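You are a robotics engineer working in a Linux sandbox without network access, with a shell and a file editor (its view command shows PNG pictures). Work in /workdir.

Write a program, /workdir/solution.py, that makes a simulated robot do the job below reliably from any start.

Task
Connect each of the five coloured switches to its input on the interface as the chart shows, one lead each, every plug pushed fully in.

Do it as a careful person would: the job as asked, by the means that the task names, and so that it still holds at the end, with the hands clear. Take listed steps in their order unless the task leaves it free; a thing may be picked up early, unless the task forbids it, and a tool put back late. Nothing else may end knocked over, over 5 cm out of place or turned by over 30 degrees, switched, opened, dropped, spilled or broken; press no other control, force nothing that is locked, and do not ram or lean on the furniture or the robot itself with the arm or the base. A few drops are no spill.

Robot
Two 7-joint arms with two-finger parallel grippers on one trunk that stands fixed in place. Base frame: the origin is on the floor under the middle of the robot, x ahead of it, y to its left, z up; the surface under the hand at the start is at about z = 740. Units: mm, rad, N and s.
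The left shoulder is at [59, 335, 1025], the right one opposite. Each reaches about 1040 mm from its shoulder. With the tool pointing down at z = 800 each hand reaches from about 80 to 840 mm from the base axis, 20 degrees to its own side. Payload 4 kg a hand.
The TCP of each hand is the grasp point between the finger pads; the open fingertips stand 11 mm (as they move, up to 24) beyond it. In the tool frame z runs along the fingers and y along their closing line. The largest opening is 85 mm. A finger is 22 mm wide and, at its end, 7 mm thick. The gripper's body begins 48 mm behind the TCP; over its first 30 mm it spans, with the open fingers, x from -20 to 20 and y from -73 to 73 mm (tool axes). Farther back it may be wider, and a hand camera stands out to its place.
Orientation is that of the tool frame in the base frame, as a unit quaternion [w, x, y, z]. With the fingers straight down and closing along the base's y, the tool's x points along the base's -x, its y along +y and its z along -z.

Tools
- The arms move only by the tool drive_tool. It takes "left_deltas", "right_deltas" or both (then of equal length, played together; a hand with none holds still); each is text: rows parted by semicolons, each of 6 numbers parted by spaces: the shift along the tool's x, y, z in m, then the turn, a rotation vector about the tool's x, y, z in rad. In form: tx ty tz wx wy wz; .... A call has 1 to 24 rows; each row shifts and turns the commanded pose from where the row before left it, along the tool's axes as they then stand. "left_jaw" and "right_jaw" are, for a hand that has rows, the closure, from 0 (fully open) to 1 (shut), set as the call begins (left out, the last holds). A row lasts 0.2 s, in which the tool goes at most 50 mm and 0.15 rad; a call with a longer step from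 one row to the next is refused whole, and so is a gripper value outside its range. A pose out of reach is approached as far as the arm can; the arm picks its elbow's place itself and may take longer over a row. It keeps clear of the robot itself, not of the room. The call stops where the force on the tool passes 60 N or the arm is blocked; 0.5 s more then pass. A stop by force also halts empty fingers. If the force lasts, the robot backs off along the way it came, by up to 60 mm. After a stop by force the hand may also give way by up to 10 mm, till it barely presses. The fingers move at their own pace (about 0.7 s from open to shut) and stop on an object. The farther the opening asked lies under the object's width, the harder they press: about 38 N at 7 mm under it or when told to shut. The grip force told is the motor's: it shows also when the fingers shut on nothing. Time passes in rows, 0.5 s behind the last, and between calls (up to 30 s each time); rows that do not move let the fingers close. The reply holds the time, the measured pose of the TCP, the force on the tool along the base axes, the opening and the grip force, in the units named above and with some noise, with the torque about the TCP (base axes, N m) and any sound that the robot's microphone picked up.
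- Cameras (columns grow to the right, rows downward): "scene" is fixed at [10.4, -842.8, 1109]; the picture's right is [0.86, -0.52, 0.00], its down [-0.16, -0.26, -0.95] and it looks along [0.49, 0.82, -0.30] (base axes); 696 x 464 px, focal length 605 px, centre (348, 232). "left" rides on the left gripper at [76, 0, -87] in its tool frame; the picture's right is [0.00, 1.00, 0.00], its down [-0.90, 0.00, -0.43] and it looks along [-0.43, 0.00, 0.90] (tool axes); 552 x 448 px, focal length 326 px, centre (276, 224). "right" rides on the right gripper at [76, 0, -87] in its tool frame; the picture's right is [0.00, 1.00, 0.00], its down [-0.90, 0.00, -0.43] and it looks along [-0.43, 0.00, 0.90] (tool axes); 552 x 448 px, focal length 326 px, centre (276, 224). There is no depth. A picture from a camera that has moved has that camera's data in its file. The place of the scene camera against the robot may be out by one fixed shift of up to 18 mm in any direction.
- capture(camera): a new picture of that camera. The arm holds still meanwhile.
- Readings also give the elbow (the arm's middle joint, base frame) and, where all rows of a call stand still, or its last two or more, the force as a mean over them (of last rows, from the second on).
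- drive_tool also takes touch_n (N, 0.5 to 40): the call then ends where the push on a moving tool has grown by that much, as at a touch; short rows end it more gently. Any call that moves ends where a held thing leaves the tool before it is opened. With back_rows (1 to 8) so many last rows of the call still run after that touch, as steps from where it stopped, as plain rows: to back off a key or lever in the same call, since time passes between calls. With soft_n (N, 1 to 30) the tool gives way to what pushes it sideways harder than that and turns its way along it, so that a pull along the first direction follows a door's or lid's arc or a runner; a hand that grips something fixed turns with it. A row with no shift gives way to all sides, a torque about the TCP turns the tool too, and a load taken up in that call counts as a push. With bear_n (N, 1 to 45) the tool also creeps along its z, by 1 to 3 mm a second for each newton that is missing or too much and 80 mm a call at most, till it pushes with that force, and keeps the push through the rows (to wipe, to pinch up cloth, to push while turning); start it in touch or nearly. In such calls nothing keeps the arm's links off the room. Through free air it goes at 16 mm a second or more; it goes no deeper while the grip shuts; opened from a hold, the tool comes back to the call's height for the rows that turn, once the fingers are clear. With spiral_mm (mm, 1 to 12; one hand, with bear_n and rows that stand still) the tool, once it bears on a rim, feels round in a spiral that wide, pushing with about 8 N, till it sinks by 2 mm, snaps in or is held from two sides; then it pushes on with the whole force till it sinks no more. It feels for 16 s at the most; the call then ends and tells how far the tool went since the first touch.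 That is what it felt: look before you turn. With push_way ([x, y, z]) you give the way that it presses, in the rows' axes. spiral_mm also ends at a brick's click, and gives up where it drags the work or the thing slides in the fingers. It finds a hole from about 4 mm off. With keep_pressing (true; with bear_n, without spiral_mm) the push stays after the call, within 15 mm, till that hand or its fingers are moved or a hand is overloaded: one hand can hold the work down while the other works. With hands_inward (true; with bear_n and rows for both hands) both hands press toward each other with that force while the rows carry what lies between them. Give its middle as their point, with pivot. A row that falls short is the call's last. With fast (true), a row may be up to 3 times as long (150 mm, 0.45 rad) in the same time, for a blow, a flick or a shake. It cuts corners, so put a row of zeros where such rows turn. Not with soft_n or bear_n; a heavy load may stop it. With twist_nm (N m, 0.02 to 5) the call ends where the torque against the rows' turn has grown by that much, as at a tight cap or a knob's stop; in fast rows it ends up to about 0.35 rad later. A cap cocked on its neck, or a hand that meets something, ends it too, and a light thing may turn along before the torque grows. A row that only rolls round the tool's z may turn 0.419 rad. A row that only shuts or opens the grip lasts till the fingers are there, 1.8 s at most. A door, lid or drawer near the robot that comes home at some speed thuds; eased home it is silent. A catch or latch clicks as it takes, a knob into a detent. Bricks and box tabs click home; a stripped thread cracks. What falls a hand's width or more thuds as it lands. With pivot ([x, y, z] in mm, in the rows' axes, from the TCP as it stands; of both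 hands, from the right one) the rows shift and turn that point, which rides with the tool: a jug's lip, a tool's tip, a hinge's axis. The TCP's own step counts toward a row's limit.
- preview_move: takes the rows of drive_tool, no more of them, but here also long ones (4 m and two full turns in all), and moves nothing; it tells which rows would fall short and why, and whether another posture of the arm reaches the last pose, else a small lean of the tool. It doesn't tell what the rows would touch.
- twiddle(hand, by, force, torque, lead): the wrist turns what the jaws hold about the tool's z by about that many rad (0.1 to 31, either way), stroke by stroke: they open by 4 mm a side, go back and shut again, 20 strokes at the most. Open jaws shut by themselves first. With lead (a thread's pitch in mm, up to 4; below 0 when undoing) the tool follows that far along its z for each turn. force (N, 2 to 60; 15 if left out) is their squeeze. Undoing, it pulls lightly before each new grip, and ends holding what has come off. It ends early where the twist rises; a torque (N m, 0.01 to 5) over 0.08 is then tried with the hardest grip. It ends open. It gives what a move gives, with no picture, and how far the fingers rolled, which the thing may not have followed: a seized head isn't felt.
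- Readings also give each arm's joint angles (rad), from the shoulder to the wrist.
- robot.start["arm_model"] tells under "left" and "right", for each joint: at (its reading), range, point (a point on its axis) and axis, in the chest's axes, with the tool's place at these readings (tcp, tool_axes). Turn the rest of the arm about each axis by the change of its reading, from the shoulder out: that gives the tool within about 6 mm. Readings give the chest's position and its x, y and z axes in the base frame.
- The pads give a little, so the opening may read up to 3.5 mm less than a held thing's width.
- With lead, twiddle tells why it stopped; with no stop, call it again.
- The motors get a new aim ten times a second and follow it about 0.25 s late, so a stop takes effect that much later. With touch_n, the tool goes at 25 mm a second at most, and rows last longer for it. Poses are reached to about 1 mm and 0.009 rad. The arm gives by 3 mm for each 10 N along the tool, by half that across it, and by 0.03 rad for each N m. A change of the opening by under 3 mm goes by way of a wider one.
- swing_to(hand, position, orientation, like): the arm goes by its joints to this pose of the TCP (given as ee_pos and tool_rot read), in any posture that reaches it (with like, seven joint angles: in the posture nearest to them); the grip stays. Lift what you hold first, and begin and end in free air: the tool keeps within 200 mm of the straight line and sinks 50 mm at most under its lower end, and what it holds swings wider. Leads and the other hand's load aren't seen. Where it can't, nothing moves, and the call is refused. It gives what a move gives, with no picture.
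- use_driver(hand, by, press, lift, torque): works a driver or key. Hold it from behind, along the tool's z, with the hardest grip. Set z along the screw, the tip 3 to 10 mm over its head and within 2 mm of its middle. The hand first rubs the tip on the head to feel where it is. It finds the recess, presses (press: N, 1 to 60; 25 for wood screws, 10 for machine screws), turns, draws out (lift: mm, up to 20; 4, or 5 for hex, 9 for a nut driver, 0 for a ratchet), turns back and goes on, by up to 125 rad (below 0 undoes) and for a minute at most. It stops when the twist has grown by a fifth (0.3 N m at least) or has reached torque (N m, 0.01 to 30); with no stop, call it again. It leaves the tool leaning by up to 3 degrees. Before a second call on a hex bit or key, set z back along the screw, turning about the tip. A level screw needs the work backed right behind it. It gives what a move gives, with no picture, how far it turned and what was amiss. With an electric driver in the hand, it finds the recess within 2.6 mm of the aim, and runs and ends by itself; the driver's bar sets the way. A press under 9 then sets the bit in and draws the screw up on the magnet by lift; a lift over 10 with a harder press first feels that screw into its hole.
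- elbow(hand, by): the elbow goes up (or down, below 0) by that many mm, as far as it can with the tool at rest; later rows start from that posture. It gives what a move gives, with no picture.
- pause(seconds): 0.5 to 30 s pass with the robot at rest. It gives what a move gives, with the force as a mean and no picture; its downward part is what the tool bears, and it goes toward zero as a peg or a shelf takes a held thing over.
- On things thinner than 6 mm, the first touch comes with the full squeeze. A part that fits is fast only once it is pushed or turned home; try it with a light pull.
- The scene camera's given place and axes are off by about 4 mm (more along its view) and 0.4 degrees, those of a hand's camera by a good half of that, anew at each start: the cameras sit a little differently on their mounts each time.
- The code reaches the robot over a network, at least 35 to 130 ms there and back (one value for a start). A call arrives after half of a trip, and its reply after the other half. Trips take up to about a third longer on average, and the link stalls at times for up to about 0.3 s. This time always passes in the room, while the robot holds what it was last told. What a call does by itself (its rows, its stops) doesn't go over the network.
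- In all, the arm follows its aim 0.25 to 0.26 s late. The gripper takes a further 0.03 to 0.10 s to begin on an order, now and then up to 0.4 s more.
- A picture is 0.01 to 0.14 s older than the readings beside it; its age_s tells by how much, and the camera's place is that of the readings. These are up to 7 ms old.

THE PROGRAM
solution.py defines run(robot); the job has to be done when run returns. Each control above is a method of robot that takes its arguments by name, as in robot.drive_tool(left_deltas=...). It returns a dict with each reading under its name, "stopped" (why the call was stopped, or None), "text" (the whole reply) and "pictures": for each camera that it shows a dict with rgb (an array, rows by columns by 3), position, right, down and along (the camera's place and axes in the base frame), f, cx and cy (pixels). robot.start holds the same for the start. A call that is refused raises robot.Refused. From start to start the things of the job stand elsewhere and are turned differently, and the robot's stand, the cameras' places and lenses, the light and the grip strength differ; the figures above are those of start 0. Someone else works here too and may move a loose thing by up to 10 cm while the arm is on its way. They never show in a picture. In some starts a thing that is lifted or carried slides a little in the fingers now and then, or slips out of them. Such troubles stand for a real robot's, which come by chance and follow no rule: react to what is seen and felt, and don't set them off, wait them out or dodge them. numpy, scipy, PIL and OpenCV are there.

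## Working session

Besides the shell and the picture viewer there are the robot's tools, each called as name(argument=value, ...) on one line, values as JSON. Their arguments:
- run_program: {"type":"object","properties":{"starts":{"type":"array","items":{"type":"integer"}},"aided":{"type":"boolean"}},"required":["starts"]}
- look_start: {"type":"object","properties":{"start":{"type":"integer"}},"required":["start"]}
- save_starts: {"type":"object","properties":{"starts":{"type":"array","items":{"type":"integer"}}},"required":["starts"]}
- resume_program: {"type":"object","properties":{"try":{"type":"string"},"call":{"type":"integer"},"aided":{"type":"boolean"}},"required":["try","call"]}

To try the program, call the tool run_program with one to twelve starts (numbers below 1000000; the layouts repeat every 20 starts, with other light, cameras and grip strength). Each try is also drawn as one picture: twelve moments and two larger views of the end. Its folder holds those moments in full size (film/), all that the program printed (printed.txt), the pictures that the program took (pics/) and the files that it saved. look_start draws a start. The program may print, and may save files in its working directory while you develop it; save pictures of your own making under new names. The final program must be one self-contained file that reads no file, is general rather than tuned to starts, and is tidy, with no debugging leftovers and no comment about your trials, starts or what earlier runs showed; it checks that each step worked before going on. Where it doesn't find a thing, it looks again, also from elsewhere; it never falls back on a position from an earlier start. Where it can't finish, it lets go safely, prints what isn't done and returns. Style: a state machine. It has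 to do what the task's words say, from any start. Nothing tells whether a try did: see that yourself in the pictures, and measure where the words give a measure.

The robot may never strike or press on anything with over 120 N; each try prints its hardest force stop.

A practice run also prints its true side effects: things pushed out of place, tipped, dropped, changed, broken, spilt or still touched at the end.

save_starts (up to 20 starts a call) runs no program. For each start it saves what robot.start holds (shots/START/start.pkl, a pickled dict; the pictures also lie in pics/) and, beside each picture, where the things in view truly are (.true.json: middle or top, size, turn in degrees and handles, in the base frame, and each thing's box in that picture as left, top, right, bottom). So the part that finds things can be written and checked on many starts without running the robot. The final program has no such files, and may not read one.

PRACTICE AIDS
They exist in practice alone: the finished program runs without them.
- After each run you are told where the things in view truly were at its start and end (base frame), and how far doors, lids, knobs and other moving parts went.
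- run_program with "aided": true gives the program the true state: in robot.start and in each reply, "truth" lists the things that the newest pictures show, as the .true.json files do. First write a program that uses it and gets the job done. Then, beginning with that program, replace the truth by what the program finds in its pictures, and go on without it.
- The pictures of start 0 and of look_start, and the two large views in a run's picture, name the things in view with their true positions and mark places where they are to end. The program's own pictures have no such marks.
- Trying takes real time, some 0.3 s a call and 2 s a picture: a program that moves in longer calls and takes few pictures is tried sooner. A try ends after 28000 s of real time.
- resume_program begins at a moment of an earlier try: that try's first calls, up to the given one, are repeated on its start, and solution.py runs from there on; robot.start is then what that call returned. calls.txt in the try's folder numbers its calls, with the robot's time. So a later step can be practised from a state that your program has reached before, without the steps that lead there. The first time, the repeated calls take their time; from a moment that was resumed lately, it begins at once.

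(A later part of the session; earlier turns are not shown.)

```bash
cd /workdir; python tmp/s3.py 032_start118;  for s in 123 124 125 127 128 129; do python tmp/s3.py 032_start$s; done
```

```text
## 032_start118
CHOOSE@19 white/in@23 t0c.46 hand@38 t1c.66 inse@48 push[0.4 -0.3 -0.]-6.0 H0.7g7.6
FIND_O@61 white/sw@65 t0c.48 hand@74 t1c.66 inse@84 push[0.1 0. 0.4]-5.4 H1.1g7.8
CHOOSE@98 blue/in@102 t0c.39 hand@117 t2c.58 t2c.58 inse@130 push[0.5 -0.3 0.3]-5.6 H0.9g7.9
FIND_O@143 blue/sw@147 t0c.45 hand@157 t0c.69 inse@168 push[0.5 -0.2 0.5]-5.9 H1.g7.7
CHOOSE@181 green/in@187 t0c.57 hand@201 t2c.51 t2c.53 inse@214 push[1. -0.2 0.3]-5.6 H0.5g7.5
FIND_O@228 green/sw@232 t0c.46 hand@241 t0c.69 inse@251 push[0.1 -0.5 0.4]-12.5 H0.9g7.8
CHOOSE@265 yellow/in@273 t0c.53 hand@288 t0c.61 t1c.61 inse@301 push[0.3 -0.3 0.2]-5.8 H0.5g7.6
FIND_O@314 yellow/sw@318 t0c.47 hand@327 t1c.44 t2c-0.05 t1c-0.03 inse@341 push[0.8 -0.5 0.4]-5.8 H0.7g7.5
CHOOSE@355 red/in@359 t1c.48 hand@374 t1c.59 t1c.32 inse@387 push[0.6 -0.1 -0.1]-5.9 H0.7g7.7
FIND_O@401 red/sw@405 t0c.21 !!'the plug is no longer where it was') RECOVE@409
FIND_O@414 red/sw@418 t0c.22 !!'the plug is no longer where it was') RECOVE@422
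FIND_O@427 red/sw@431 t1c.19 !!'the plug is no longer where it was') RECOVE@435
FIND_O@440 !!'the loose end of the red lead cannot be picked up') RECOVE@446 UNPLUG@450 <[456] heard: pop> PUT_DO@456
CHOOSE@465 red/in@469 t24c.34 hand@485 t5c.70 inse@495 push[0.4 -0. -0.1]-5.9 H0.5g7.7
FIND_O@510 red/sw@514 t0c.49 hand@524 t0c.45 t0c.47 inse@537 push[0.6 -0.9 0.4]-5.8 H1.1g7.7
INSPEC@551 PUT_DO@556
## 032_start123
CHOOSE@19 white/in@23 t0c.51 hand@38 t1c.67 inse@49 push[0.2 0.2 -0.1]-5.7 H0.6g7.8
FIND_O@63 !!'the loose end of the white lead cannot be picked up') RECOVE@69 UNPLUG@73 <[80] heard: pop> PUT_DO@80
CHOOSE@89 white/in@93 t0c.54 hand@108 t1c.71 inse@119 push[0.5 0.2 0.7]-5.8 H0.3g7.6
FIND_O@133 white/sw@137 t0c.49 hand@147 t3c.70 inse@159 push[0.3 -0.6 0.7]-5.7 H0.6g7.5
CHOOSE@173 blue/in@177 t0c.55 hand@191 t1c.61 t1c.61 inse@204 push[0.4 0.7 0.4]-5.8 H1.3g8.1
FIND_O@217 blue/sw@221 t0c.51 hand@231 t2c.50 t0c.50 inse@244 push[0.5 -0.2 1.1]-5.9 H0.6g7.5
CHOOSE@258 green/in@264 t1c.54 hand@279 t2c.55 t3c.59 inse@292 push[0.2 0.8 0.8]-5.9 H0.3g7.6
FIND_O@306 green/sw@310 t0c.51 hand@319 t1c.47 t1c.46 inse@332 push[0.6 0.1 0.6]-6.0 H0.5g7.4
CHOOSE@345 CABLE-5.6 yellow/in@363 t0c.49 hand@378 t2c.63 t2c.64 inse@391 push[-0.1 -0. -0.1]-5.8 H0.3g7.7
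FIND_O@404 yellow/sw@408 t0c.45 hand@417 t1c.44 t0c.42 inse@429 push[0.5 0.5 0.5]-5.8 H0.8g7.6
CHOOSE@444 red/in@448 t0c.48 hand@462 t1c.59 t0c.40 inse@475 push[-0.4 0.1 0.1]-5.7 H0.3g7.5
FIND_O@489 red/sw@493 t0c.49 hand@503 t1c.67 inse@514 push[1.1 0.5 -0.]-5.9 H0.5g7.6
INSPEC@528 PUT_DO@533
## 032_start124
CHOOSE@19 white/in@23 t0c.55 hand@37 t1c.66 inse@47 push[1.1 0.2 0.8]-13.2 <[53] heard: pop> H-21.2g6.9 !!"the white lead's input plug did not stay in") RECOVE@62
CHOOSE@66 CABLE-1.3 CABLE-4.5 white/in@90 t0c.48 hand@104 t2c.66 inse@114 push[0.4 0.3 0.1]-5.9 H0.3g7.8
FIND_O@127 white/sw@131 t0c.47 hand@140 t0c.48 t0c.51 inse@152 push[-0.6 -0.3 0.3]-5.6 H0.2g7.6
CHOOSE@165 blue/in@171 t1c.59 hand@186 t1c.58 t2c.59 inse@199 push[1.1 0.5 0.3]-5.9 H0.1g7.5
FIND_O@212 blue/sw@216 t0c.42 hand@225 t2c.60 t2c.61 inse@238 push[-0.2 -0.4 0.3]-5.5 H0.1g7.6
CHOOSE@252 yellow/in@260 t5c.51 hand@274 t6c.68 inse@284 push[-0.6 -0.1 -0.8]-12.5 H0.1g7.8
FIND_O@298 yellow/sw@302 t0c.54 hand@312 t1c.36 t0c.38 inse@324 push[0.7 0.1 -0.3]-5.7 H0.3g7.9
CHOOSE@337 red/in@341 t1c.50 hand@355 t2c.65 inse@365 push[-0.6 -0. -1.2]-5.8 H-0.2g7.5
FIND_O@379 red/sw@383 t0c.49 hand@392 t4c.49 t5c.38 inse@405 push[0.2 0.1 -0.3]-6.0 H0.3g7.4
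CHOOSE@419 !!'no free lead was found') RECOVE@427
CHOOSE@431 green/in@439 t1c.45 hand@454 t0c.42 t0c.41 inse@466 push[0.3 0.3 0.1]-5.9 H0.3g7.7
FIND_O@480 green/sw@484 t0c.57 hand@493 t0c.47 t3c.35 inse@505 push[-0.1 -0. -0.]-6.5 H0.2g7.6
INSPEC@518 PUT_DO@523
## 032_start125
CHOOSE@19 white/in@23 t1c.49 hand@37 t0c.69 inse@47 push[0.1 0.1 0.2]-6.4 H0.9g7.8
FIND_O@60 white/sw@64 t0c.45 hand@73 t2c.72 inse@83 push[0. 0.9 1.1]-5.7 H1.2g7.6
CHOOSE@96 blue/in@100 t0c.45 hand@115 t0c.69 inse@126 push[0.6 -0.2 0.4]-6.1 H1.g7.7
FIND_O@139 CABLE6.0 !!'the left hand did not get to [ 560. -194.  970.]') RECOVE@152 !!'the left hand did not get to [ 556. -189.  956.]') RECOVE@158 !!'the left hand did not get to [ 552. -185.  987.]') RECOVE@164 !!'the left hand did not get to [ 548. -180. 1015.]') RECOVE@170
FIND_O@174 blue/sw@178 t0c.49 hand@188 t4c.62 t2c.63 inse@200 push[-0.2 0.5 0.8]-5.6 H1.4g7.9
CHOOSE@213 green/in@219 t1c.50 hand@234 t0c.68 inse@244 push[0.5 -0.4 0.5]-6.1 H1.g7.7
FIND_O@257 green/sw@261 t0c.41 hand@270 t1c.73 inse@281 push[-0.1 -0.3 1.]-6.0 H1.1g7.6
CHOOSE@295 yellow/in@303 t1c.49 hand@317 t1c.70 inse@327 push[0.6 0.4 -0.2]-5.8 H0.7g7.4
FIND_O@340 yellow/sw@344 t0c.49 hand@353 t4c.69 inse@364 push[-0.4 -0.5 0.4]-5.7 H1.3g7.9
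CHOOSE@378 red/in@382 t0c.54 hand@396 t0c.71 inse@407 push[0.6 0.4 -0.3]-6.0 H0.8g7.6
FIND_O@420 red/sw@424 t0c.52 hand@434 t1c.53 t1c.61 inse@447 push[0.5 -1.1 0.7]-5.9 H1.2g7.7
INSPEC@460 PUT_DO@465
## 032_start127
CHOOSE@19 white/in@23 t1c.51 hand@38 t1c.65 inse@49 push[0.6 0.5 -1.5]-8.1 H1.g8.0
FIND_O@62 !!'the loose end of the white lead cannot be picked up') RECOVE@68 UNPLUG@72 <[78] heard: pop> PUT_DO@78
CHOOSE@87 white/in@91 t0c.51 hand@106 t1c.65 inse@117 push[0.5 0.7 -0.4]-7.2 H0.8g7.6
FIND_O@132 white/sw@136 t1c.43 hand@145 t9c.67 inse@156 push[1.2 1.2 -2.1]-9.1 H1.2g7.6
CHOOSE@170 blue/in@174 t0c.34 hand@189 t0c.66 inse@200 push[0.6 0.4 -1.]-7.7 H0.8g7.5
FIND_O@215 CABLE-2.5 blue/sw@229 t0c.50 hand@239 t2c.67 inse@250 push[0.2 0.9 -0.4]-7.4 H1.4g7.8
CHOOSE@264 green/in@270 t0c.56 hand@284 t1c.64 t0c.65 inse@296 push[0.7 0. -0.2]-7.1 H0.8g8.0
FIND_O@310 green/sw@314 t0c.48 hand@324 t1c.55 t2c.50 inse@337 push[0.5 0.5 0.5]-7.2 H1.3g7.7
CHOOSE@350 yellow/in@358 t0c.50 hand@372 t1c.55 t0c.55 inse@385 push[0.5 0.5 -1.8]-7.6 H0.7g7.6
FIND_O@398 yellow/sw@402 t7c.44 hand@412 t4c.58 t2c.47 inse@424 push[0.1 0.2 -1.3]-6.8 H1.3g7.7
CHOOSE@438 red/in@442 t1c.47 hand@457 t0c.60 t1c.31 inse@470 push[0.4 0.5 -2.4]-7.8 H0.7g7.8
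FIND_O@484 red/sw@488 t0c.49 hand@497 t1c.62 t0c.54 inse@509 push[0.1 -0.3 -1.]-6.6 H1.1g7.6
INSPEC@523 PUT_DO@528
## 032_start128
CHOOSE@21 white/in@25 t0c.55 hand@39 t2c.69 inse@50 push[0. -0. 1.3]-5.7 H1.1g7.5
FIND_O@63 white/sw@67 t6c.49 hand@77 t0c.71 inse@87 push[0. 0.3 1.4]-5.8 H1.5g7.6
CHOOSE@101 blue/in@105 t0c.52 hand@119 t0c.71 inse@130 push[0.1 -0.1 1.3]-5.6 H1.4g7.6
FIND_O@143 CABLE4.3 !!'the left hand did not get to [ 522. -209.  970.]') RECOVE@150 !!'the left hand did not get to [ 519. -197. 1022.]') RECOVE@156
FIND_O@160 CABLE4.4 !!'the left hand did not get to [ 522. -209.  970.]') RECOVE@167 !!'the left hand did not get to [ 519. -197. 1022.]') RECOVE@173
FIND_O@177 CABLE4.5 !!'the left hand did not get to [ 522. -209.  970.]') RECOVE@184 !!'the left hand did not get to [ 518. -198. 1022.]') RECOVE@190
FIND_O@194 CABLE4.4 !!'the left hand did not get to [ 522. -209.  970.]') RECOVE@201 !!'the left hand did not get to [ 520. -197. 1021.]') RECOVE@207
FIND_O@211 CABLE4.4 !!'the left hand did not get to [ 522. -209.  970.]') RECOVE@218 !!'the left hand did not get to [ 521. -197. 1021.]') RECOVE@224
FIND_O@228 CABLE4.5 !!'the left hand did not get to [ 522. -209.  970.]') RECOVE@235
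## 032_start129
CHOOSE@19 white/in@23 t1c.53 hand@38 t5c.69 inse@49 push[1. 0.4 1.6]-6.1 H1.g7.6
FIND_O@63 !!'the loose end of the white lead cannot be picked up') RECOVE@69 UNPLUG@73 <[80] heard: pop> PUT_DO@80
CHOOSE@89 white/in@93 t0c.51 hand@108 t0c.70 inse@118 push[0.8 0.1 1.8]-5.9 H0.9g7.4
FIND_O@131 white/sw@135 t1c.42 hand@145 t2c.71 inse@156 push[0.4 1. 2.1]-6.2 H1.6g7.7
CHOOSE@170 blue/in@174 t1c.47 hand@190 t4c.14 t4c.13 t4c.06 t4c.07 inse@207 push[0.4 0.2 1.8]-6.0 H1.8g8.1
FIND_O@220 !!'the loose end of the blue lead cannot be picked up') RECOVE@226 UNPLUG@230 <[237] heard: pop> PUT_DO@237
CHOOSE@246 blue/in@250 t1c.37 hand@265 t0c.70 inse@276 push[0.7 0.2 1.7]-5.6 H1.g7.5
FIND_O@290 blue/sw@294 t0c.45 hand@303 t3c.63 t3c.63 inse@316 push[0.7 0.9 2.2]-6.0 H1.8g7.6
CHOOSE@331 green/in@337 t0c.56 hand@351 t0c.70 inse@362 push[0.9 0.2 1.2]-5.8 H1.3g7.7
FIND_O@376 green/sw@380 t0c.51 hand@390 t6c.72 inse@400 push[0.3 0.3 2.4]-5.8 H1.7g7.8
CHOOSE@414 yellow/in@422 t0c.51 hand@437 t3c.67 inse@448 push[0.8 0.3 -0.]-5.8 H1.3g8.0
FIND_O@462 yellow/sw@466 t0c.29 hand@476 t1c.69 inse@487 push[0.3 0.1 0.4]-5.8 H1.6g7.6
CHOOSE@501 red/in@505 t0c.52 hand@519 t4c.69 inse@530 push[1. 0.6 0.2]-5.7 H1.6g8.0
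FIND_O@544 red/sw@548 t1c.27 hand@558 t0c.70 inse@568 push[0.6 -0. 0.8]-6.0 H1.5g7.5
INSPEC@581 PUT_DO@586
```

```bash
cd /workdir; awk '/== clear_socket/{c++} c>=4' runs/032_start128/log.txt | head -50 | cut -c1-260; echo; grep -n -B12 -A40 -m1 '!!' runs/032_start125/log.txt | cut -c1-260
```

```text
== clear_socket @145 real 594 blue switch held (array([-0.4, -0. , 36.5]), np.float64(0.1)) spot [414.3 159.9 746. ]
  [146] t274 l [ 508.2 -147.2  901.9] F [0.  1.2 0.2] gap 35.0 0 q [ 0.5  0.9 -0.5  1.   0.3  1.2  0.6]   
  [147] capture left
  cable (array([-1. ,  0.3,  0. ]), np.float64(4.304241573045473))
  [148] t276 l [ 520.6 -198.8  960.5] F [-0.5  0.7 -0.7] gap 0.1 26 q [ 0.8  1.2 -0.4  0.   0.3  1.9  0.7]   
  [149] t277 l [ 520.1 -199.6  961.7] F [ 0.1 -0.5 -0.3] gap 0.1 26 q [ 0.8  1.2 -0.4  0.   0.3  1.9  0.7]   
  [150] t278 l [ 519.3 -199.   961.8] F [ 0.4 -1.1  0. ] gap 0.1 26 q [ 0.8  1.2 -0.4  0.1  0.3  1.8  0.7]   
  !! Trouble('the left hand did not get to [ 522. -209.  970.]')
== recover @150 real 602 blue switch held (array([-0.4, -0. , 36.5]), np.float64(0.1)) spot [414.3 159.9 746. ]
  [151] t280 r [ 434.4 -450.2 1019. ] F [-0.7 -0.9 -0.1] gap 25.7 0 q [-0.5  0.2 -0.3  1.7  0.1  1.2  1.8]   
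  [152] t281 r [ 434.5 -450.2 1018.9] F [-0.4 -0.3 -0.3] gap 25.7 0 q [-0.5  0.2 -0.3  1.7  0.1  1.2  1.8]   
  [153] t282 l [ 519.4 -199.1  961.7] F [ 0.4  0.  -0.5] gap 26.1 0 q [ 0.8  1.2 -0.4  0.1  0.3  1.8  0.7]   
  [154] t283 l [ 518.2 -197.7  971.1] F [ 0.9 -0.8 -0.3] gap 26.1 0 q [ 0.8  1.2 -0.4  0.   0.3  1.9  0.7]   
  [155] t284 l [ 516.8 -196.3  979.1] F [-0.8 -0.7 -1.1] gap 26.1 0 q [ 0.8  1.2 -0.4  0.1  0.3  1.9  0.7]   
  [156] t286 l [ 517.3 -195.6  984.7] F [ 0.2  0.4 -0.5] gap 26.1 0 q [ 0.8  1.2 -0.4  0.   0.3  1.9  0.7]   
  !! Trouble('the left hand did not get to [ 519. -197. 1022.]')
== recover @156 real 609 blue switch held (array([-0.4, -0. , 36.5]), np.float64(0.1)) spot [414.3 159.9 746. ]
  [157] t286 r [ 434.4 -449.9 1020.1] F [-0.1 -0.3 -0.7] gap 25.7 0 q [-0.5  0.3 -0.3  1.7  0.1  1.2  1.8]   
  [158] t287 r [ 434.5 -449.9 1020.1] F [-0.6 -0.3 -0.2] gap 25.7 0 q [-0.5  0.3 -0.3  1.7  0.1  1.2  1.8]   
  [159] t288 l [ 516.8 -195.6  984.3] F [ 0.2 -0.4  0.3] gap 26.1 0 q [ 0.8  1.2 -0.4  0.   0.3  1.9  0.7]   
  [160] t292 l [ 434.7  209.6 1020.4] F [-0.6 -0.4  0. ] gap 26.1 0 q [-0.   0.3 -0.4  1.7  0.1  1.2  1.1]   
== find_other_end @160 real 615 blue switch held (array([-0.4, -0. , 36.5]), np.float64(0.1)) spot [414.3 159.9 746. ]
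  [161] t294 l [412.8 188.2 986. ] F [-0.2  0.5  0.1] gap 26.1 0 q [-0.2  0.2 -0.5  1.8 -0.1  1.   1.3]   
  [162] capture left
== clear_socket @162 real 620 blue switch held (array([-0.4, -0. , 36.5]), np.float64(0.1)) spot [414.3 159.9 746. ]
  [163] t298 l [ 507.3 -146.7  904. ] F [-0.2 -0.4 -0.2] gap 26.1 0 q [ 0.6  0.9 -0.4  1.   0.2  1.1  0.7]   
  [164] capture left
  cable (array([-0.9,  0.3,  0. ]), np.float64(4.41663633524197))
  [165] t300 l [ 519.7 -198.3  961.3] F [ 0.7  1.  -0.4] gap 0.0 29 q [ 0.8  1.2 -0.2  0.   0.2  1.9  0.7]   
  [166] t301 l [ 519.2 -198.8  961.3] F [ 0.3  1.1 -0.3] gap 0.0 28 q [ 0.8  1.2 -0.2  0.   0.2  1.9  0.7]   
  [167] t302 l [ 519.1 -198.8  961.9] F [ 0.6 -0.7  0. ] gap 0.0 29 q [ 0.8  1.2 -0.2  0.   0.2  1.9  0.7]   
  !! Trouble('the left hand did not get to [ 522. -209.  970.]')
== recover @167 real 628 blue switch held (array([-0.4, -0. , 36.5]), np.float64(0.1)) spot [414.3 159.9 746. ]
  [168] t303 r [ 434.5 -449.9 1020. ] F [-0.1 -0.2  0. ] gap 25.7 0 q [-0.5  0.3 -0.3  1.7  0.1  1.2  1.8]   
  [169] t303 r [ 434.4 -449.9 1020.1] F [-0.4 -0.4  0.6] gap 25.7 0 q [-0.5  0.2 -0.3  1.7  0.1  1.2  1.8]   
  [170] t305 l [ 518.7 -199.4  962.6] F [ 0.1 -0.8  0.9] gap 26.0 0 q [ 0.8  1.2 -0.2  0.   0.2  1.9  0.7]   
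  [171] t306 l [ 517.9 -197.9  971. ] F [ 0.3 -0.3  0.1] gap 26.0 0 q [ 0.8  1.2 -0.2  0.   0.2  1.9  0.7]   
  [172] t306 l [ 516.9 -196.6  979.2] F [-0.5 -0.3  0. ] gap 26.0 0 q [ 0.8  1.2 -0.2  0.   0.2  1.9  0.7]   
  [173] t308 l [ 516.5 -195.7  984.1] F [ 0.  -0.1 -0.8] gap 26.0 0 q [ 0.8  1.2 -0.2  0.   0.2  1.9  0.7]   
  !! Trouble('the left hand did not get to [ 519. -197. 1022.]')
== recover @173 real 634 blue switch held (array([-0.4, -0. , 36.5]), np.float64(0.1)) spot [414.3 159.9 746. ]
  [174] t308 r [ 434.4 -449.9 1020.1] F [-0.5 -0.8  0.6] gap 25.7 0 q [-0.5  0.2 -0.3  1.7  0.1  1.2  1.8]   
  [175] t309 r [ 432.9 -450.6 1019.4] F [-0.7  0.   0.8] gap 25.7 0 q [-0.5  0.2 -0.3  1.7  0.1  1.2  1.8]   
  [176] t310 l [ 516.4 -195.8  984. ] F [0.4 0.6 0.6] gap 26.0 0 q [ 0.8  1.2 -0.2  0.   0.2  1.9  0.7]   
  [177] t313 l [ 434.3  210.6 1018.7] F [-0.2  1.   0. ] gap 26.0 0 q [ 0.1  0.2 -0.3  1.7  0.1  1.2  1.2]   
== find_other_end @177 real 640 blue switch held (array([-0.4, -0. , 36.5]), np.float64(0.1)) spot [414.3 159.9 746. ]
  [178] t314 l [414.7 188.1 986. ] F [ 0.3  0.  -0.1] gap 26.0 0 q [ 0.   0.2 -0.3  1.8 -0.1  1.   1.4]   
  [179] capture left
== clear_socket @179 real 644 blue switch held (array([-0.4, -0. , 36.5]), np.float64(0.1)) spot [414.3 159.9 746. ]
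  [180] t318 l [ 507.6 -147.1  904.1] F [0.  0.3 0.4] gap 26.0 0 q [ 0.7  0.9 -0.2  1.   0.   1.1  0.8]   

184-  [142] t270 l [556.9 -97.9 901.7] F [ 0.1 -0.2  0.1] gap 35.4 0 q [ 0.5  0.9 -0.4  1.   0.2  1.2  0.8]   
185-  [143] capture left
186-  cable (array([-0., -1.,  0.]), np.float64(6.043400613981043))
187-  [144] t272 l [ 558.3 -140.3  970.4] F [0.4 0.3 1. ] gap 0.0 27 q [ 0.7  1.1 -0.2  0.2  0.2  1.8  0.8]   
188-  [145] t274 l [ 558.  -141.5  820.4] F [-0.2 -0.2  0. ] gap 0.0 27 q [ 0.7  1.1 -0.2  0.7  0.2  1.3  0.7]   
189-  [146] t277 l [ 559.9 -142.2  787.8] F [ 0.7 -0.1  0.1] gap 0.0 27 q [ 0.7  1.2 -0.2  0.7  0.2  1.3  0.7] {'touch_n': 3} stopped in row 9 (left hand): the force on the tool changed by as much as was asked; the commanded pose now li 
190-  [147] t278 l [ 560.  -142.6  789. ] F [-0.2  0.5 -0.3] gap 0.0 27 q [ 0.7  1.2 -0.2  0.7  0.2  1.3  0.7]   
191-  [148] t281 l [ 559.3 -205.4  788.7] F [-0.3  0.3  1. ] gap 0.0 28 q [ 0.8  1.5 -0.2  0.   0.2  1.6  0.7] {'touch_n': 4}  
192-  [149] t282 l [ 560.2 -193.6  794.8] F [-0.2  0.6  0. ] gap 0.0 27 q [ 0.8  1.3 -0.1  0.3  0.1  1.5  0.7]   
193-  [150] t287 l [ 557.7 -192.2  867.8] F [-1.3 -0.2 -1. ] gap 0.0 27 q [ 0.8  1.4  0.1  0.  -0.1  1.8  0.8] {'touch_n': 3}  
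194-  [151] t289 l [ 556.3 -191.   887.2] F [ 0.6  0.4 -0.4] gap 0.0 27 q [ 0.8  1.3  0.3  0.  -0.3  1.8  0.8] {'touch_n': 3}  
195-  [152] t290 l [ 556.2 -189.4  895.9] F [0.8 0.7 0.1] gap 0.0 27 q [ 0.8  1.3  0.4  0.  -0.4  1.8  0.8] {'touch_n': 3}  
196:  !! Trouble('the left hand did not get to [ 560. -194.  970.]')
197-== recover @152 real 678 blue switch held (array([-0.1, -0. , 36.6]), np.float64(-0.0)) spot [473.9 209.9 746. ]
198-  [153] t291 r [ 484.1 -400.6 1020.7] F [-0.8 -0.1  1.2] gap 25.5 0 q [-0.3  0.3 -0.2  1.6  0.1  1.3  1.7]   
199-  [154] t292 r [ 484.1 -400.6 1020.5] F [ 0.4 -0.6  0.8] gap 25.5 0 q [-0.3  0.3 -0.2  1.6  0.1  1.3  1.7]   
200-  [155] t294 l [ 556.2 -189.6  896.8] F [ 0.4 -0.1 -1. ] gap 26.1 0 q [ 0.8  1.3  0.4  0.  -0.4  1.8  0.8]   
201-  [156] t295 l [ 554.8 -189.   907.9] F [ 0.1 -1.2 -0.3] gap 26.1 0 q [ 0.8  1.3  0.4  0.  -0.4  1.8  0.8]   
202-  [157] t296 l [ 554.2 -187.5  918.7] F [-0.1  1.1  0.3] gap 26.1 0 q [ 0.8  1.3  0.4  0.  -0.4  1.8  0.8]   
203-  [158] t297 l [ 552.9 -186.   927.4] F [ 0.2  0.2 -0.2] gap 26.1 0 q [ 0.8  1.3  0.4  0.  -0.4  1.8  0.8]   
204-  !! Trouble('the left hand did not get to [ 556. -189.  956.]')
205-== recover @158 real 685 blue switch held (array([-0.1, -0. , 36.6]), np.float64(-0.0)) spot [473.9 209.9 746. ]
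206-  [159] t298 r [ 483.7 -400.3 1019.8] F [ 0.7 -0.1 -0.9] gap 25.5 0 q [-0.3  0.3 -0.2  1.6  0.1  1.3  1.7]   
207-  [160] t299 r [ 483.7 -400.2 1020.1] F [0.4 0.7 0. ] gap 25.5 0 q [-0.3  0.3 -0.2  1.6  0.1  1.3  1.7]   
208-  [161] t300 l [ 552.9 -186.   927.3] F [ 0.6  0.  -0.1] gap 26.1 0 q [ 0.8  1.3  0.4  0.  -0.4  1.8  0.8]   
209-  [162] t301 l [ 551.7 -185.8  938.4] F [0.3 1.1 0. ] gap 26.1 0 q [ 0.8  1.2  0.4  0.  -0.4  1.8  0.8]   
210-  [163] t303 l [ 550.6 -183.3  949.2] F [ 0.2 -0.3 -0.4] gap 26.1 0 q [ 0.8  1.2  0.4  0.  -0.4  1.8  0.8]   
211-  [164] t304 l [ 550.  -182.3  955.2] F [-0.7 -0.3 -0.2] gap 26.1 0 q [ 0.8  1.2  0.4  0.  -0.4  1.8  0.8]   
212-  !! Trouble('the left hand did not get to [ 552. -185.  987.]')
213-== recover @164 real 692 blue switch held (array([-0.1, -0. , 36.6]), np.float64(-0.0)) spot [473.9 209.9 746. ]
214-  [165] t305 r [ 483.7 -400.2 1020.1] F [ 0.1 -0.7  0.1] gap 25.5 0 q [-0.3  0.3 -0.2  1.6  0.1  1.3  1.7]   
215-  [166] t306 r [ 483.7 -400.1 1020.1] F [-0.4 -0.3  0. ] gap 25.5 0 q [-0.3  0.3 -0.2  1.6  0.1  1.3  1.7]   
216-  [167] t307 l [ 550.2 -182.2  955. ] F [-0.7 -1.1  1.4] gap 26.1 0 q [ 0.8  1.2  0.4  0.  -0.4  1.8  0.8]   
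217-  [168] t308 l [ 548.6 -181.9  964.7] F [-0.6  0.6  0.3] gap 26.1 0 q [ 0.8  1.2  0.4  0.  -0.4  1.9  0.8]   
218-  [169] t309 l [ 548.1 -179.7  972.4] F [0.4 0.9 0.1] gap 26.1 0 q [ 0.8  1.2  0.4  0.  -0.4  1.9  0.8]   
219-  [170] t310 l [ 546.8 -179.1  978.8] F [-0.9 -0.2 -0.2] gap 26.1 0 q [ 0.8  1.2  0.5  0.  -0.5  1.9  0.8]   
220-  !! Trouble('the left hand did not get to [ 548. -180. 1015.]')
221-== recover @170 real 699 blue switch held (array([-0.1, -0. , 36.6]), np.float64(-0.0)) spot [473.9 209.9 746. ]
222-  [171] t311 r [ 483.7 -400.2 1020.1] F [ 0.1 -0.2  0.1] gap 25.5 0 q [-0.3  0.3 -0.2  1.6  0.1  1.3  1.7]   
223-  [172] t312 r [ 484.9 -400.  1020.1] F [0.6 0.4 0.2] gap 25.5 0 q [-0.3  0.3 -0.2  1.6  0.1  1.3  1.7]   
224-  [173] t312 l [ 547.2 -178.9  978.8] F [ 0.2  0.1 -0.8] gap 26.1 0 q [ 0.8  1.2  0.5  0.  -0.5  1.9  0.8]   
225-  [174] t316 l [ 484.2  257.7 1020.7] F [-0.7 -0.1 -0.3] gap 26.1 0 q [ 0.6  0.3  0.6  1.6 -0.2  1.3  1.6]   
226-== find_other_end @174 real 704 blue switch held (array([-0.1, -0. , 36.6]), np.float64(-0.0)) spot [473.9 209.9 746. ]
227-  [175] t318 l [472.3 239.2 986.5] F [-0.4  0.4  0. ] gap 26.1 0 q [ 0.5  0.3  0.6  1.7 -0.4  1.2  1.8]   
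228-  [176] capture left
229-== clear_socket @176 real 709 blue switch held (array([-0.1, -0. , 36.6]), np.float64(-0.0)) spot [473.9 209.9 746. ]
230-  [177] t322 l [556.8 -98.6 902.3] F [-0.3  0.2  0.2] gap 26.1 0 q [ 0.8  0.9  0.5  1.  -0.6  1.2  1.2]   
231-  [178] capture left
232-  cable None
233-== pick @178 real 713 blue switch held (array([-0.1, -0. , 36.6]), np.float64(-0.0)) spot [473.9 209.9 746. ]
234-  [179] t324 l [436.2 224.8 910.5] F [-1.  -0.3 -0.8] gap 26.1 0 q [ 0.9  0.3  0.7  2.1 -0.3  0.6  1.3]   
235-  [180] capture left
236-  [181] t327 l [470.  207.4 838.4] F [-0.5 -0.2  0.5] gap 26.1 0 q [ 0.7  0.6  0.6  1.9 -0.5  0.8  1.4]   
```

```bash
cd /workdir; cat tmp/vv.py tmp/ld.py; sed -n '/== pick @405/,/== recover @409/p' runs/032_start118/log.txt | cut -c1-220; sed -n '/== insert @47/,/== recover @62/p' runs/032_start124/log.txt | cut -c1-330; python tmp/vv.py 032_start118 3 1 402 406 408 032_start123:64 032_start127:63 032_start129:64 032_start129:221 032_start124:67 032_start118:468
```

```text
# vv.py run cols scale n...   montage of captured views
import sys,pickle,glob,numpy as np,cv2
from PIL import Image
run,cols,sc=sys.argv[1],int(sys.argv[2]),float(sys.argv[3])
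ims=[]
for n in sys.argv[4:]:
    r=run
    if ':' in n: r,n=n.split(':')
    f=glob.glob(f'/workdir/runs/{r}*/v{int(n):04d}.pkl')[0]; cam,p,t=pickle.load(open(f,'rb')); im=np.array(p['rgb'],np.uint8)
    im=cv2.resize(im[60:360,60:430],(552,448),interpolation=cv2.INTER_CUBIC) if cam=='scene' else im
    im=np.ascontiguousarray((255*(im/255.)**0.75).astype(np.uint8)); cv2.putText(im,f'{r} {n}',(5,440),0,.6,(255,255,0),2)
    ims.append(cv2.resize(im,None,fx=sc,fy=sc,interpolation=cv2.INTER_AREA if sc<1 else cv2.INTER_CUBIC))
ims+=[ims[0]*0]*(-len(ims)%cols)
Image.fromarray(np.vstack([np.hstack(ims[i:i+cols]) for i in range(0,len(ims),cols)])).save('/workdir/tmp/v.png')
import sys,pickle,glob,numpy as np
sys.path.insert(0,'/workdir')
import lib
np.set_printoptions(precision=1,suppress=True,linewidth=170)
class U(pickle.Unpickler):
    def find_class(s,m,n): return getattr(lib,n) if n in('Job','Hand','View','TableMap','Plug','Readings') else super().find_class(m,n)
def rundir(r): return glob.glob(f'/workdir/runs/{r}*')[0]
def snap(r,n): return U(open(f'{rundir(r)}/s{n:04d}.pkl','rb')).load()[0]
def view(r,n,job):
    cam,pic,_=pickle.load(open(f'{rundir(r)}/v{n:04d}.pkl','rb'))
    return lib.View(pic,[h for h in job.hands if h.name==cam][0])
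== pick @405 real 1403 red switch held (array([-2.4, -0. , 37.4]), np.float64(-5.9)) spot [ 404.1 -339.8  746. ]
  [406] t723 r [ 482.1 -374.8  896.8] F [-0.2 -0.6 -0.2] gap 26.4 0 q [-0.4  0.7 -0.5  1.4  0.2  1.4  1.7]   
  [407] capture right
  [408] t726 r [ 422.2 -342.1  840. ] F [-0.3  0.3 -0.3] gap 26.4 0 q [-0.4  0.5 -0.5  2.1  0.3  0.7  1.5]   
  [409] capture right
  fit [ 422.8 -341.8  745.3] yaw -75 rise 0.2 moved [-0.2 -0.2 -0.7] turned 0.2 c [0.56, 0.21]
  !! Trouble('the plug is no longer where it was')
== recover @409 real 1413 red switch held (array([-2.4, -0. , 37.4]), np.float64(-5.9)) spot [ 404.1 -339.8  746. ]
== insert @47 real 248 white input held (array([ 0.6,  0. , 36.6]), np.float64(-0.7)) spot [374.2 219.7 746. ]
  [48] t89 r [365.  -20.5 920.5] F [-0.1 -0.9  0.5] gap 11.9 34 q [ 0.4  0.5 -0.6  1.7  0.3  1.   2.1]   
  [49] t90 r [365.1 -20.1 828.3] F [-0.2  0.9  0. ] gap 11.9 34 q [ 0.4  0.7 -0.5  1.8  0.4  0.8  2. ]   
  push face-socket [1.1 0.2 0.8] True [': [0.9, 0.3, -13.2]']
  [50] t94 r [365.8 -19.9 812.2] F [ 0.7  0.1 -0.1] gap 11.9 34 q [ 0.5  0.7 -0.5  1.8  0.5  0.7  1.9] {'bear_n': 20.0} stopped in row 2 (right hand): it sank and bears again, or is held from two sides; the commanded pose is now t ['the right tool went since the first touch: [0.9, 0.3, -13.2]', 'heard: snap']
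== seat @50 real 276 white input held (array([ 0.6,  0. , 36.6]), np.float64(-0.7)) spot [374.2 219.7 746. ]
  [51] t95 r [365.6 -20.4 811.4] F [-0.8 -2.2 -1.5] gap 24.3 0 q [ 0.5  0.7 -0.5  1.9  0.5  0.7  1.9]   
  [52] t97 r [337.2 -23.7 821. ] F [  6.5  -2.8 -16.4] gap 23.7 0 q [ 0.5  0.6 -0.5  1.9  0.4  0.7  1.9]   
  [53] t98 r [360.9 -15.9 836.3] F [-0.4 -0.5  1. ] gap 24.8 0 q [ 0.4  0.6 -0.5  1.8  0.4  0.8  1.9]   ['heard: pop']
  [54] t99 r [364.8 -18.9 829.2] F [ 0.2 -0.1  0.1] gap 24.8 0 q [ 0.4  0.6 -0.5  1.8  0.4  0.8  1.9]   
  [55] t100 r [364.5 -20.5 828.6] F [ 0.6  0.4 -0.1] gap 24.8 0 q [ 0.4  0.6 -0.5  1.8  0.4  0.8  1.9]   
  [56] t101 r [363.8 -20.2 828.7] F [ 0.3  0.4 -0.2] gap 6.9 0 q [ 0.4  0.6 -0.5  1.8  0.4  0.8  1.9]   
  press white input right [  0.3  -0.2 -21.2] g 6.9 F -0.4
  [57] t104 r [364.5 -20.5 801.9] F [-0.7 -0.2 -0.4] gap 6.9 0 q [ 0.5  0.7 -0.5  1.9  0.5  0.7  1.9] {'bear_n': 8.0}  
  [58] t105 r [364.6 -20.6 802. ] F [-0.2 -0.3  0.2] gap 24.4 0 q [ 0.5  0.7 -0.5  1.9  0.5  0.7  1.9]   
  [59] t107 r [332.2 -19.8 834.4] F [0.1 0.  0.8] gap 24.4 0 q [ 0.5  0.6 -0.5  1.9  0.4  0.7  1.9]   
  [60] t112 r [332.3 -20.1 950.4] F [ 0.1  0.1 -0.4] gap 24.4 0 q [ 0.4  0.4 -0.7  1.7  0.3  1.1  2. ] {'touch_n': 3}  
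  [61] t113 r [332.5 -19.6 970.5] F [-0.1  0.2  0.2] gap 24.4 0 q [ 0.4  0.4 -0.7  1.7  0.3  1.1  2. ] {'touch_n': 3}  
  [62] t116 r [ 442.7 -351.5 1020.6] F [-1.1 -0.1 -1.2] gap 24.4 0 q [-0.2  0.2 -0.2  1.7  0.1  1.2  1.6]   
  !! Trouble("the white lead's input plug did not stay in")
== recover @62 real 318 white input held (array([ 0.6,  0. , 36.6]), np.float64(-0.7)) spot [374.2 219.7 746. ]Traceback (most recent call last):
  File "/workdir/tmp/vv.py", line 9, in <module>
    f=glob.glob(f'/workdir/runs/{r}*/v{int(n):04d}.pkl')[0]; cam,p,t=pickle.load(open(f,'rb')); im=np.array(p['rgb'],np.uint8)
      ~~~~~~~~~~~~~~~~~~~~~~~~~~~~~~~~~~~~~~~~~~~~~~~~~~^^^
IndexError: list index out of range
```

```bash
cd /workdir; for a in "123 63" "127 62" "129 63" "129 220" "124 62" "124 419"; do set -- $a; echo $a: $(awk -v n=$2 '/capture/{gsub(/[\[\]]/,"",$1); if($1>n && $1<n+12) print $1}' runs/032_start$1/log.txt); done; python tmp/vv.py 032_start118 3 1 403 407 409 032_start123:65 032_start127:64 032_start129:65 032_start129:222 032_start124:68 032_start124:70
```

```text
123 63: 7 65 67 69
127 62: 7 64 66 68
129 63: 7 65 67 69
129 220: 23 222 224 226
124 62: 7 68 70
124 419: 421 423 425 427
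```

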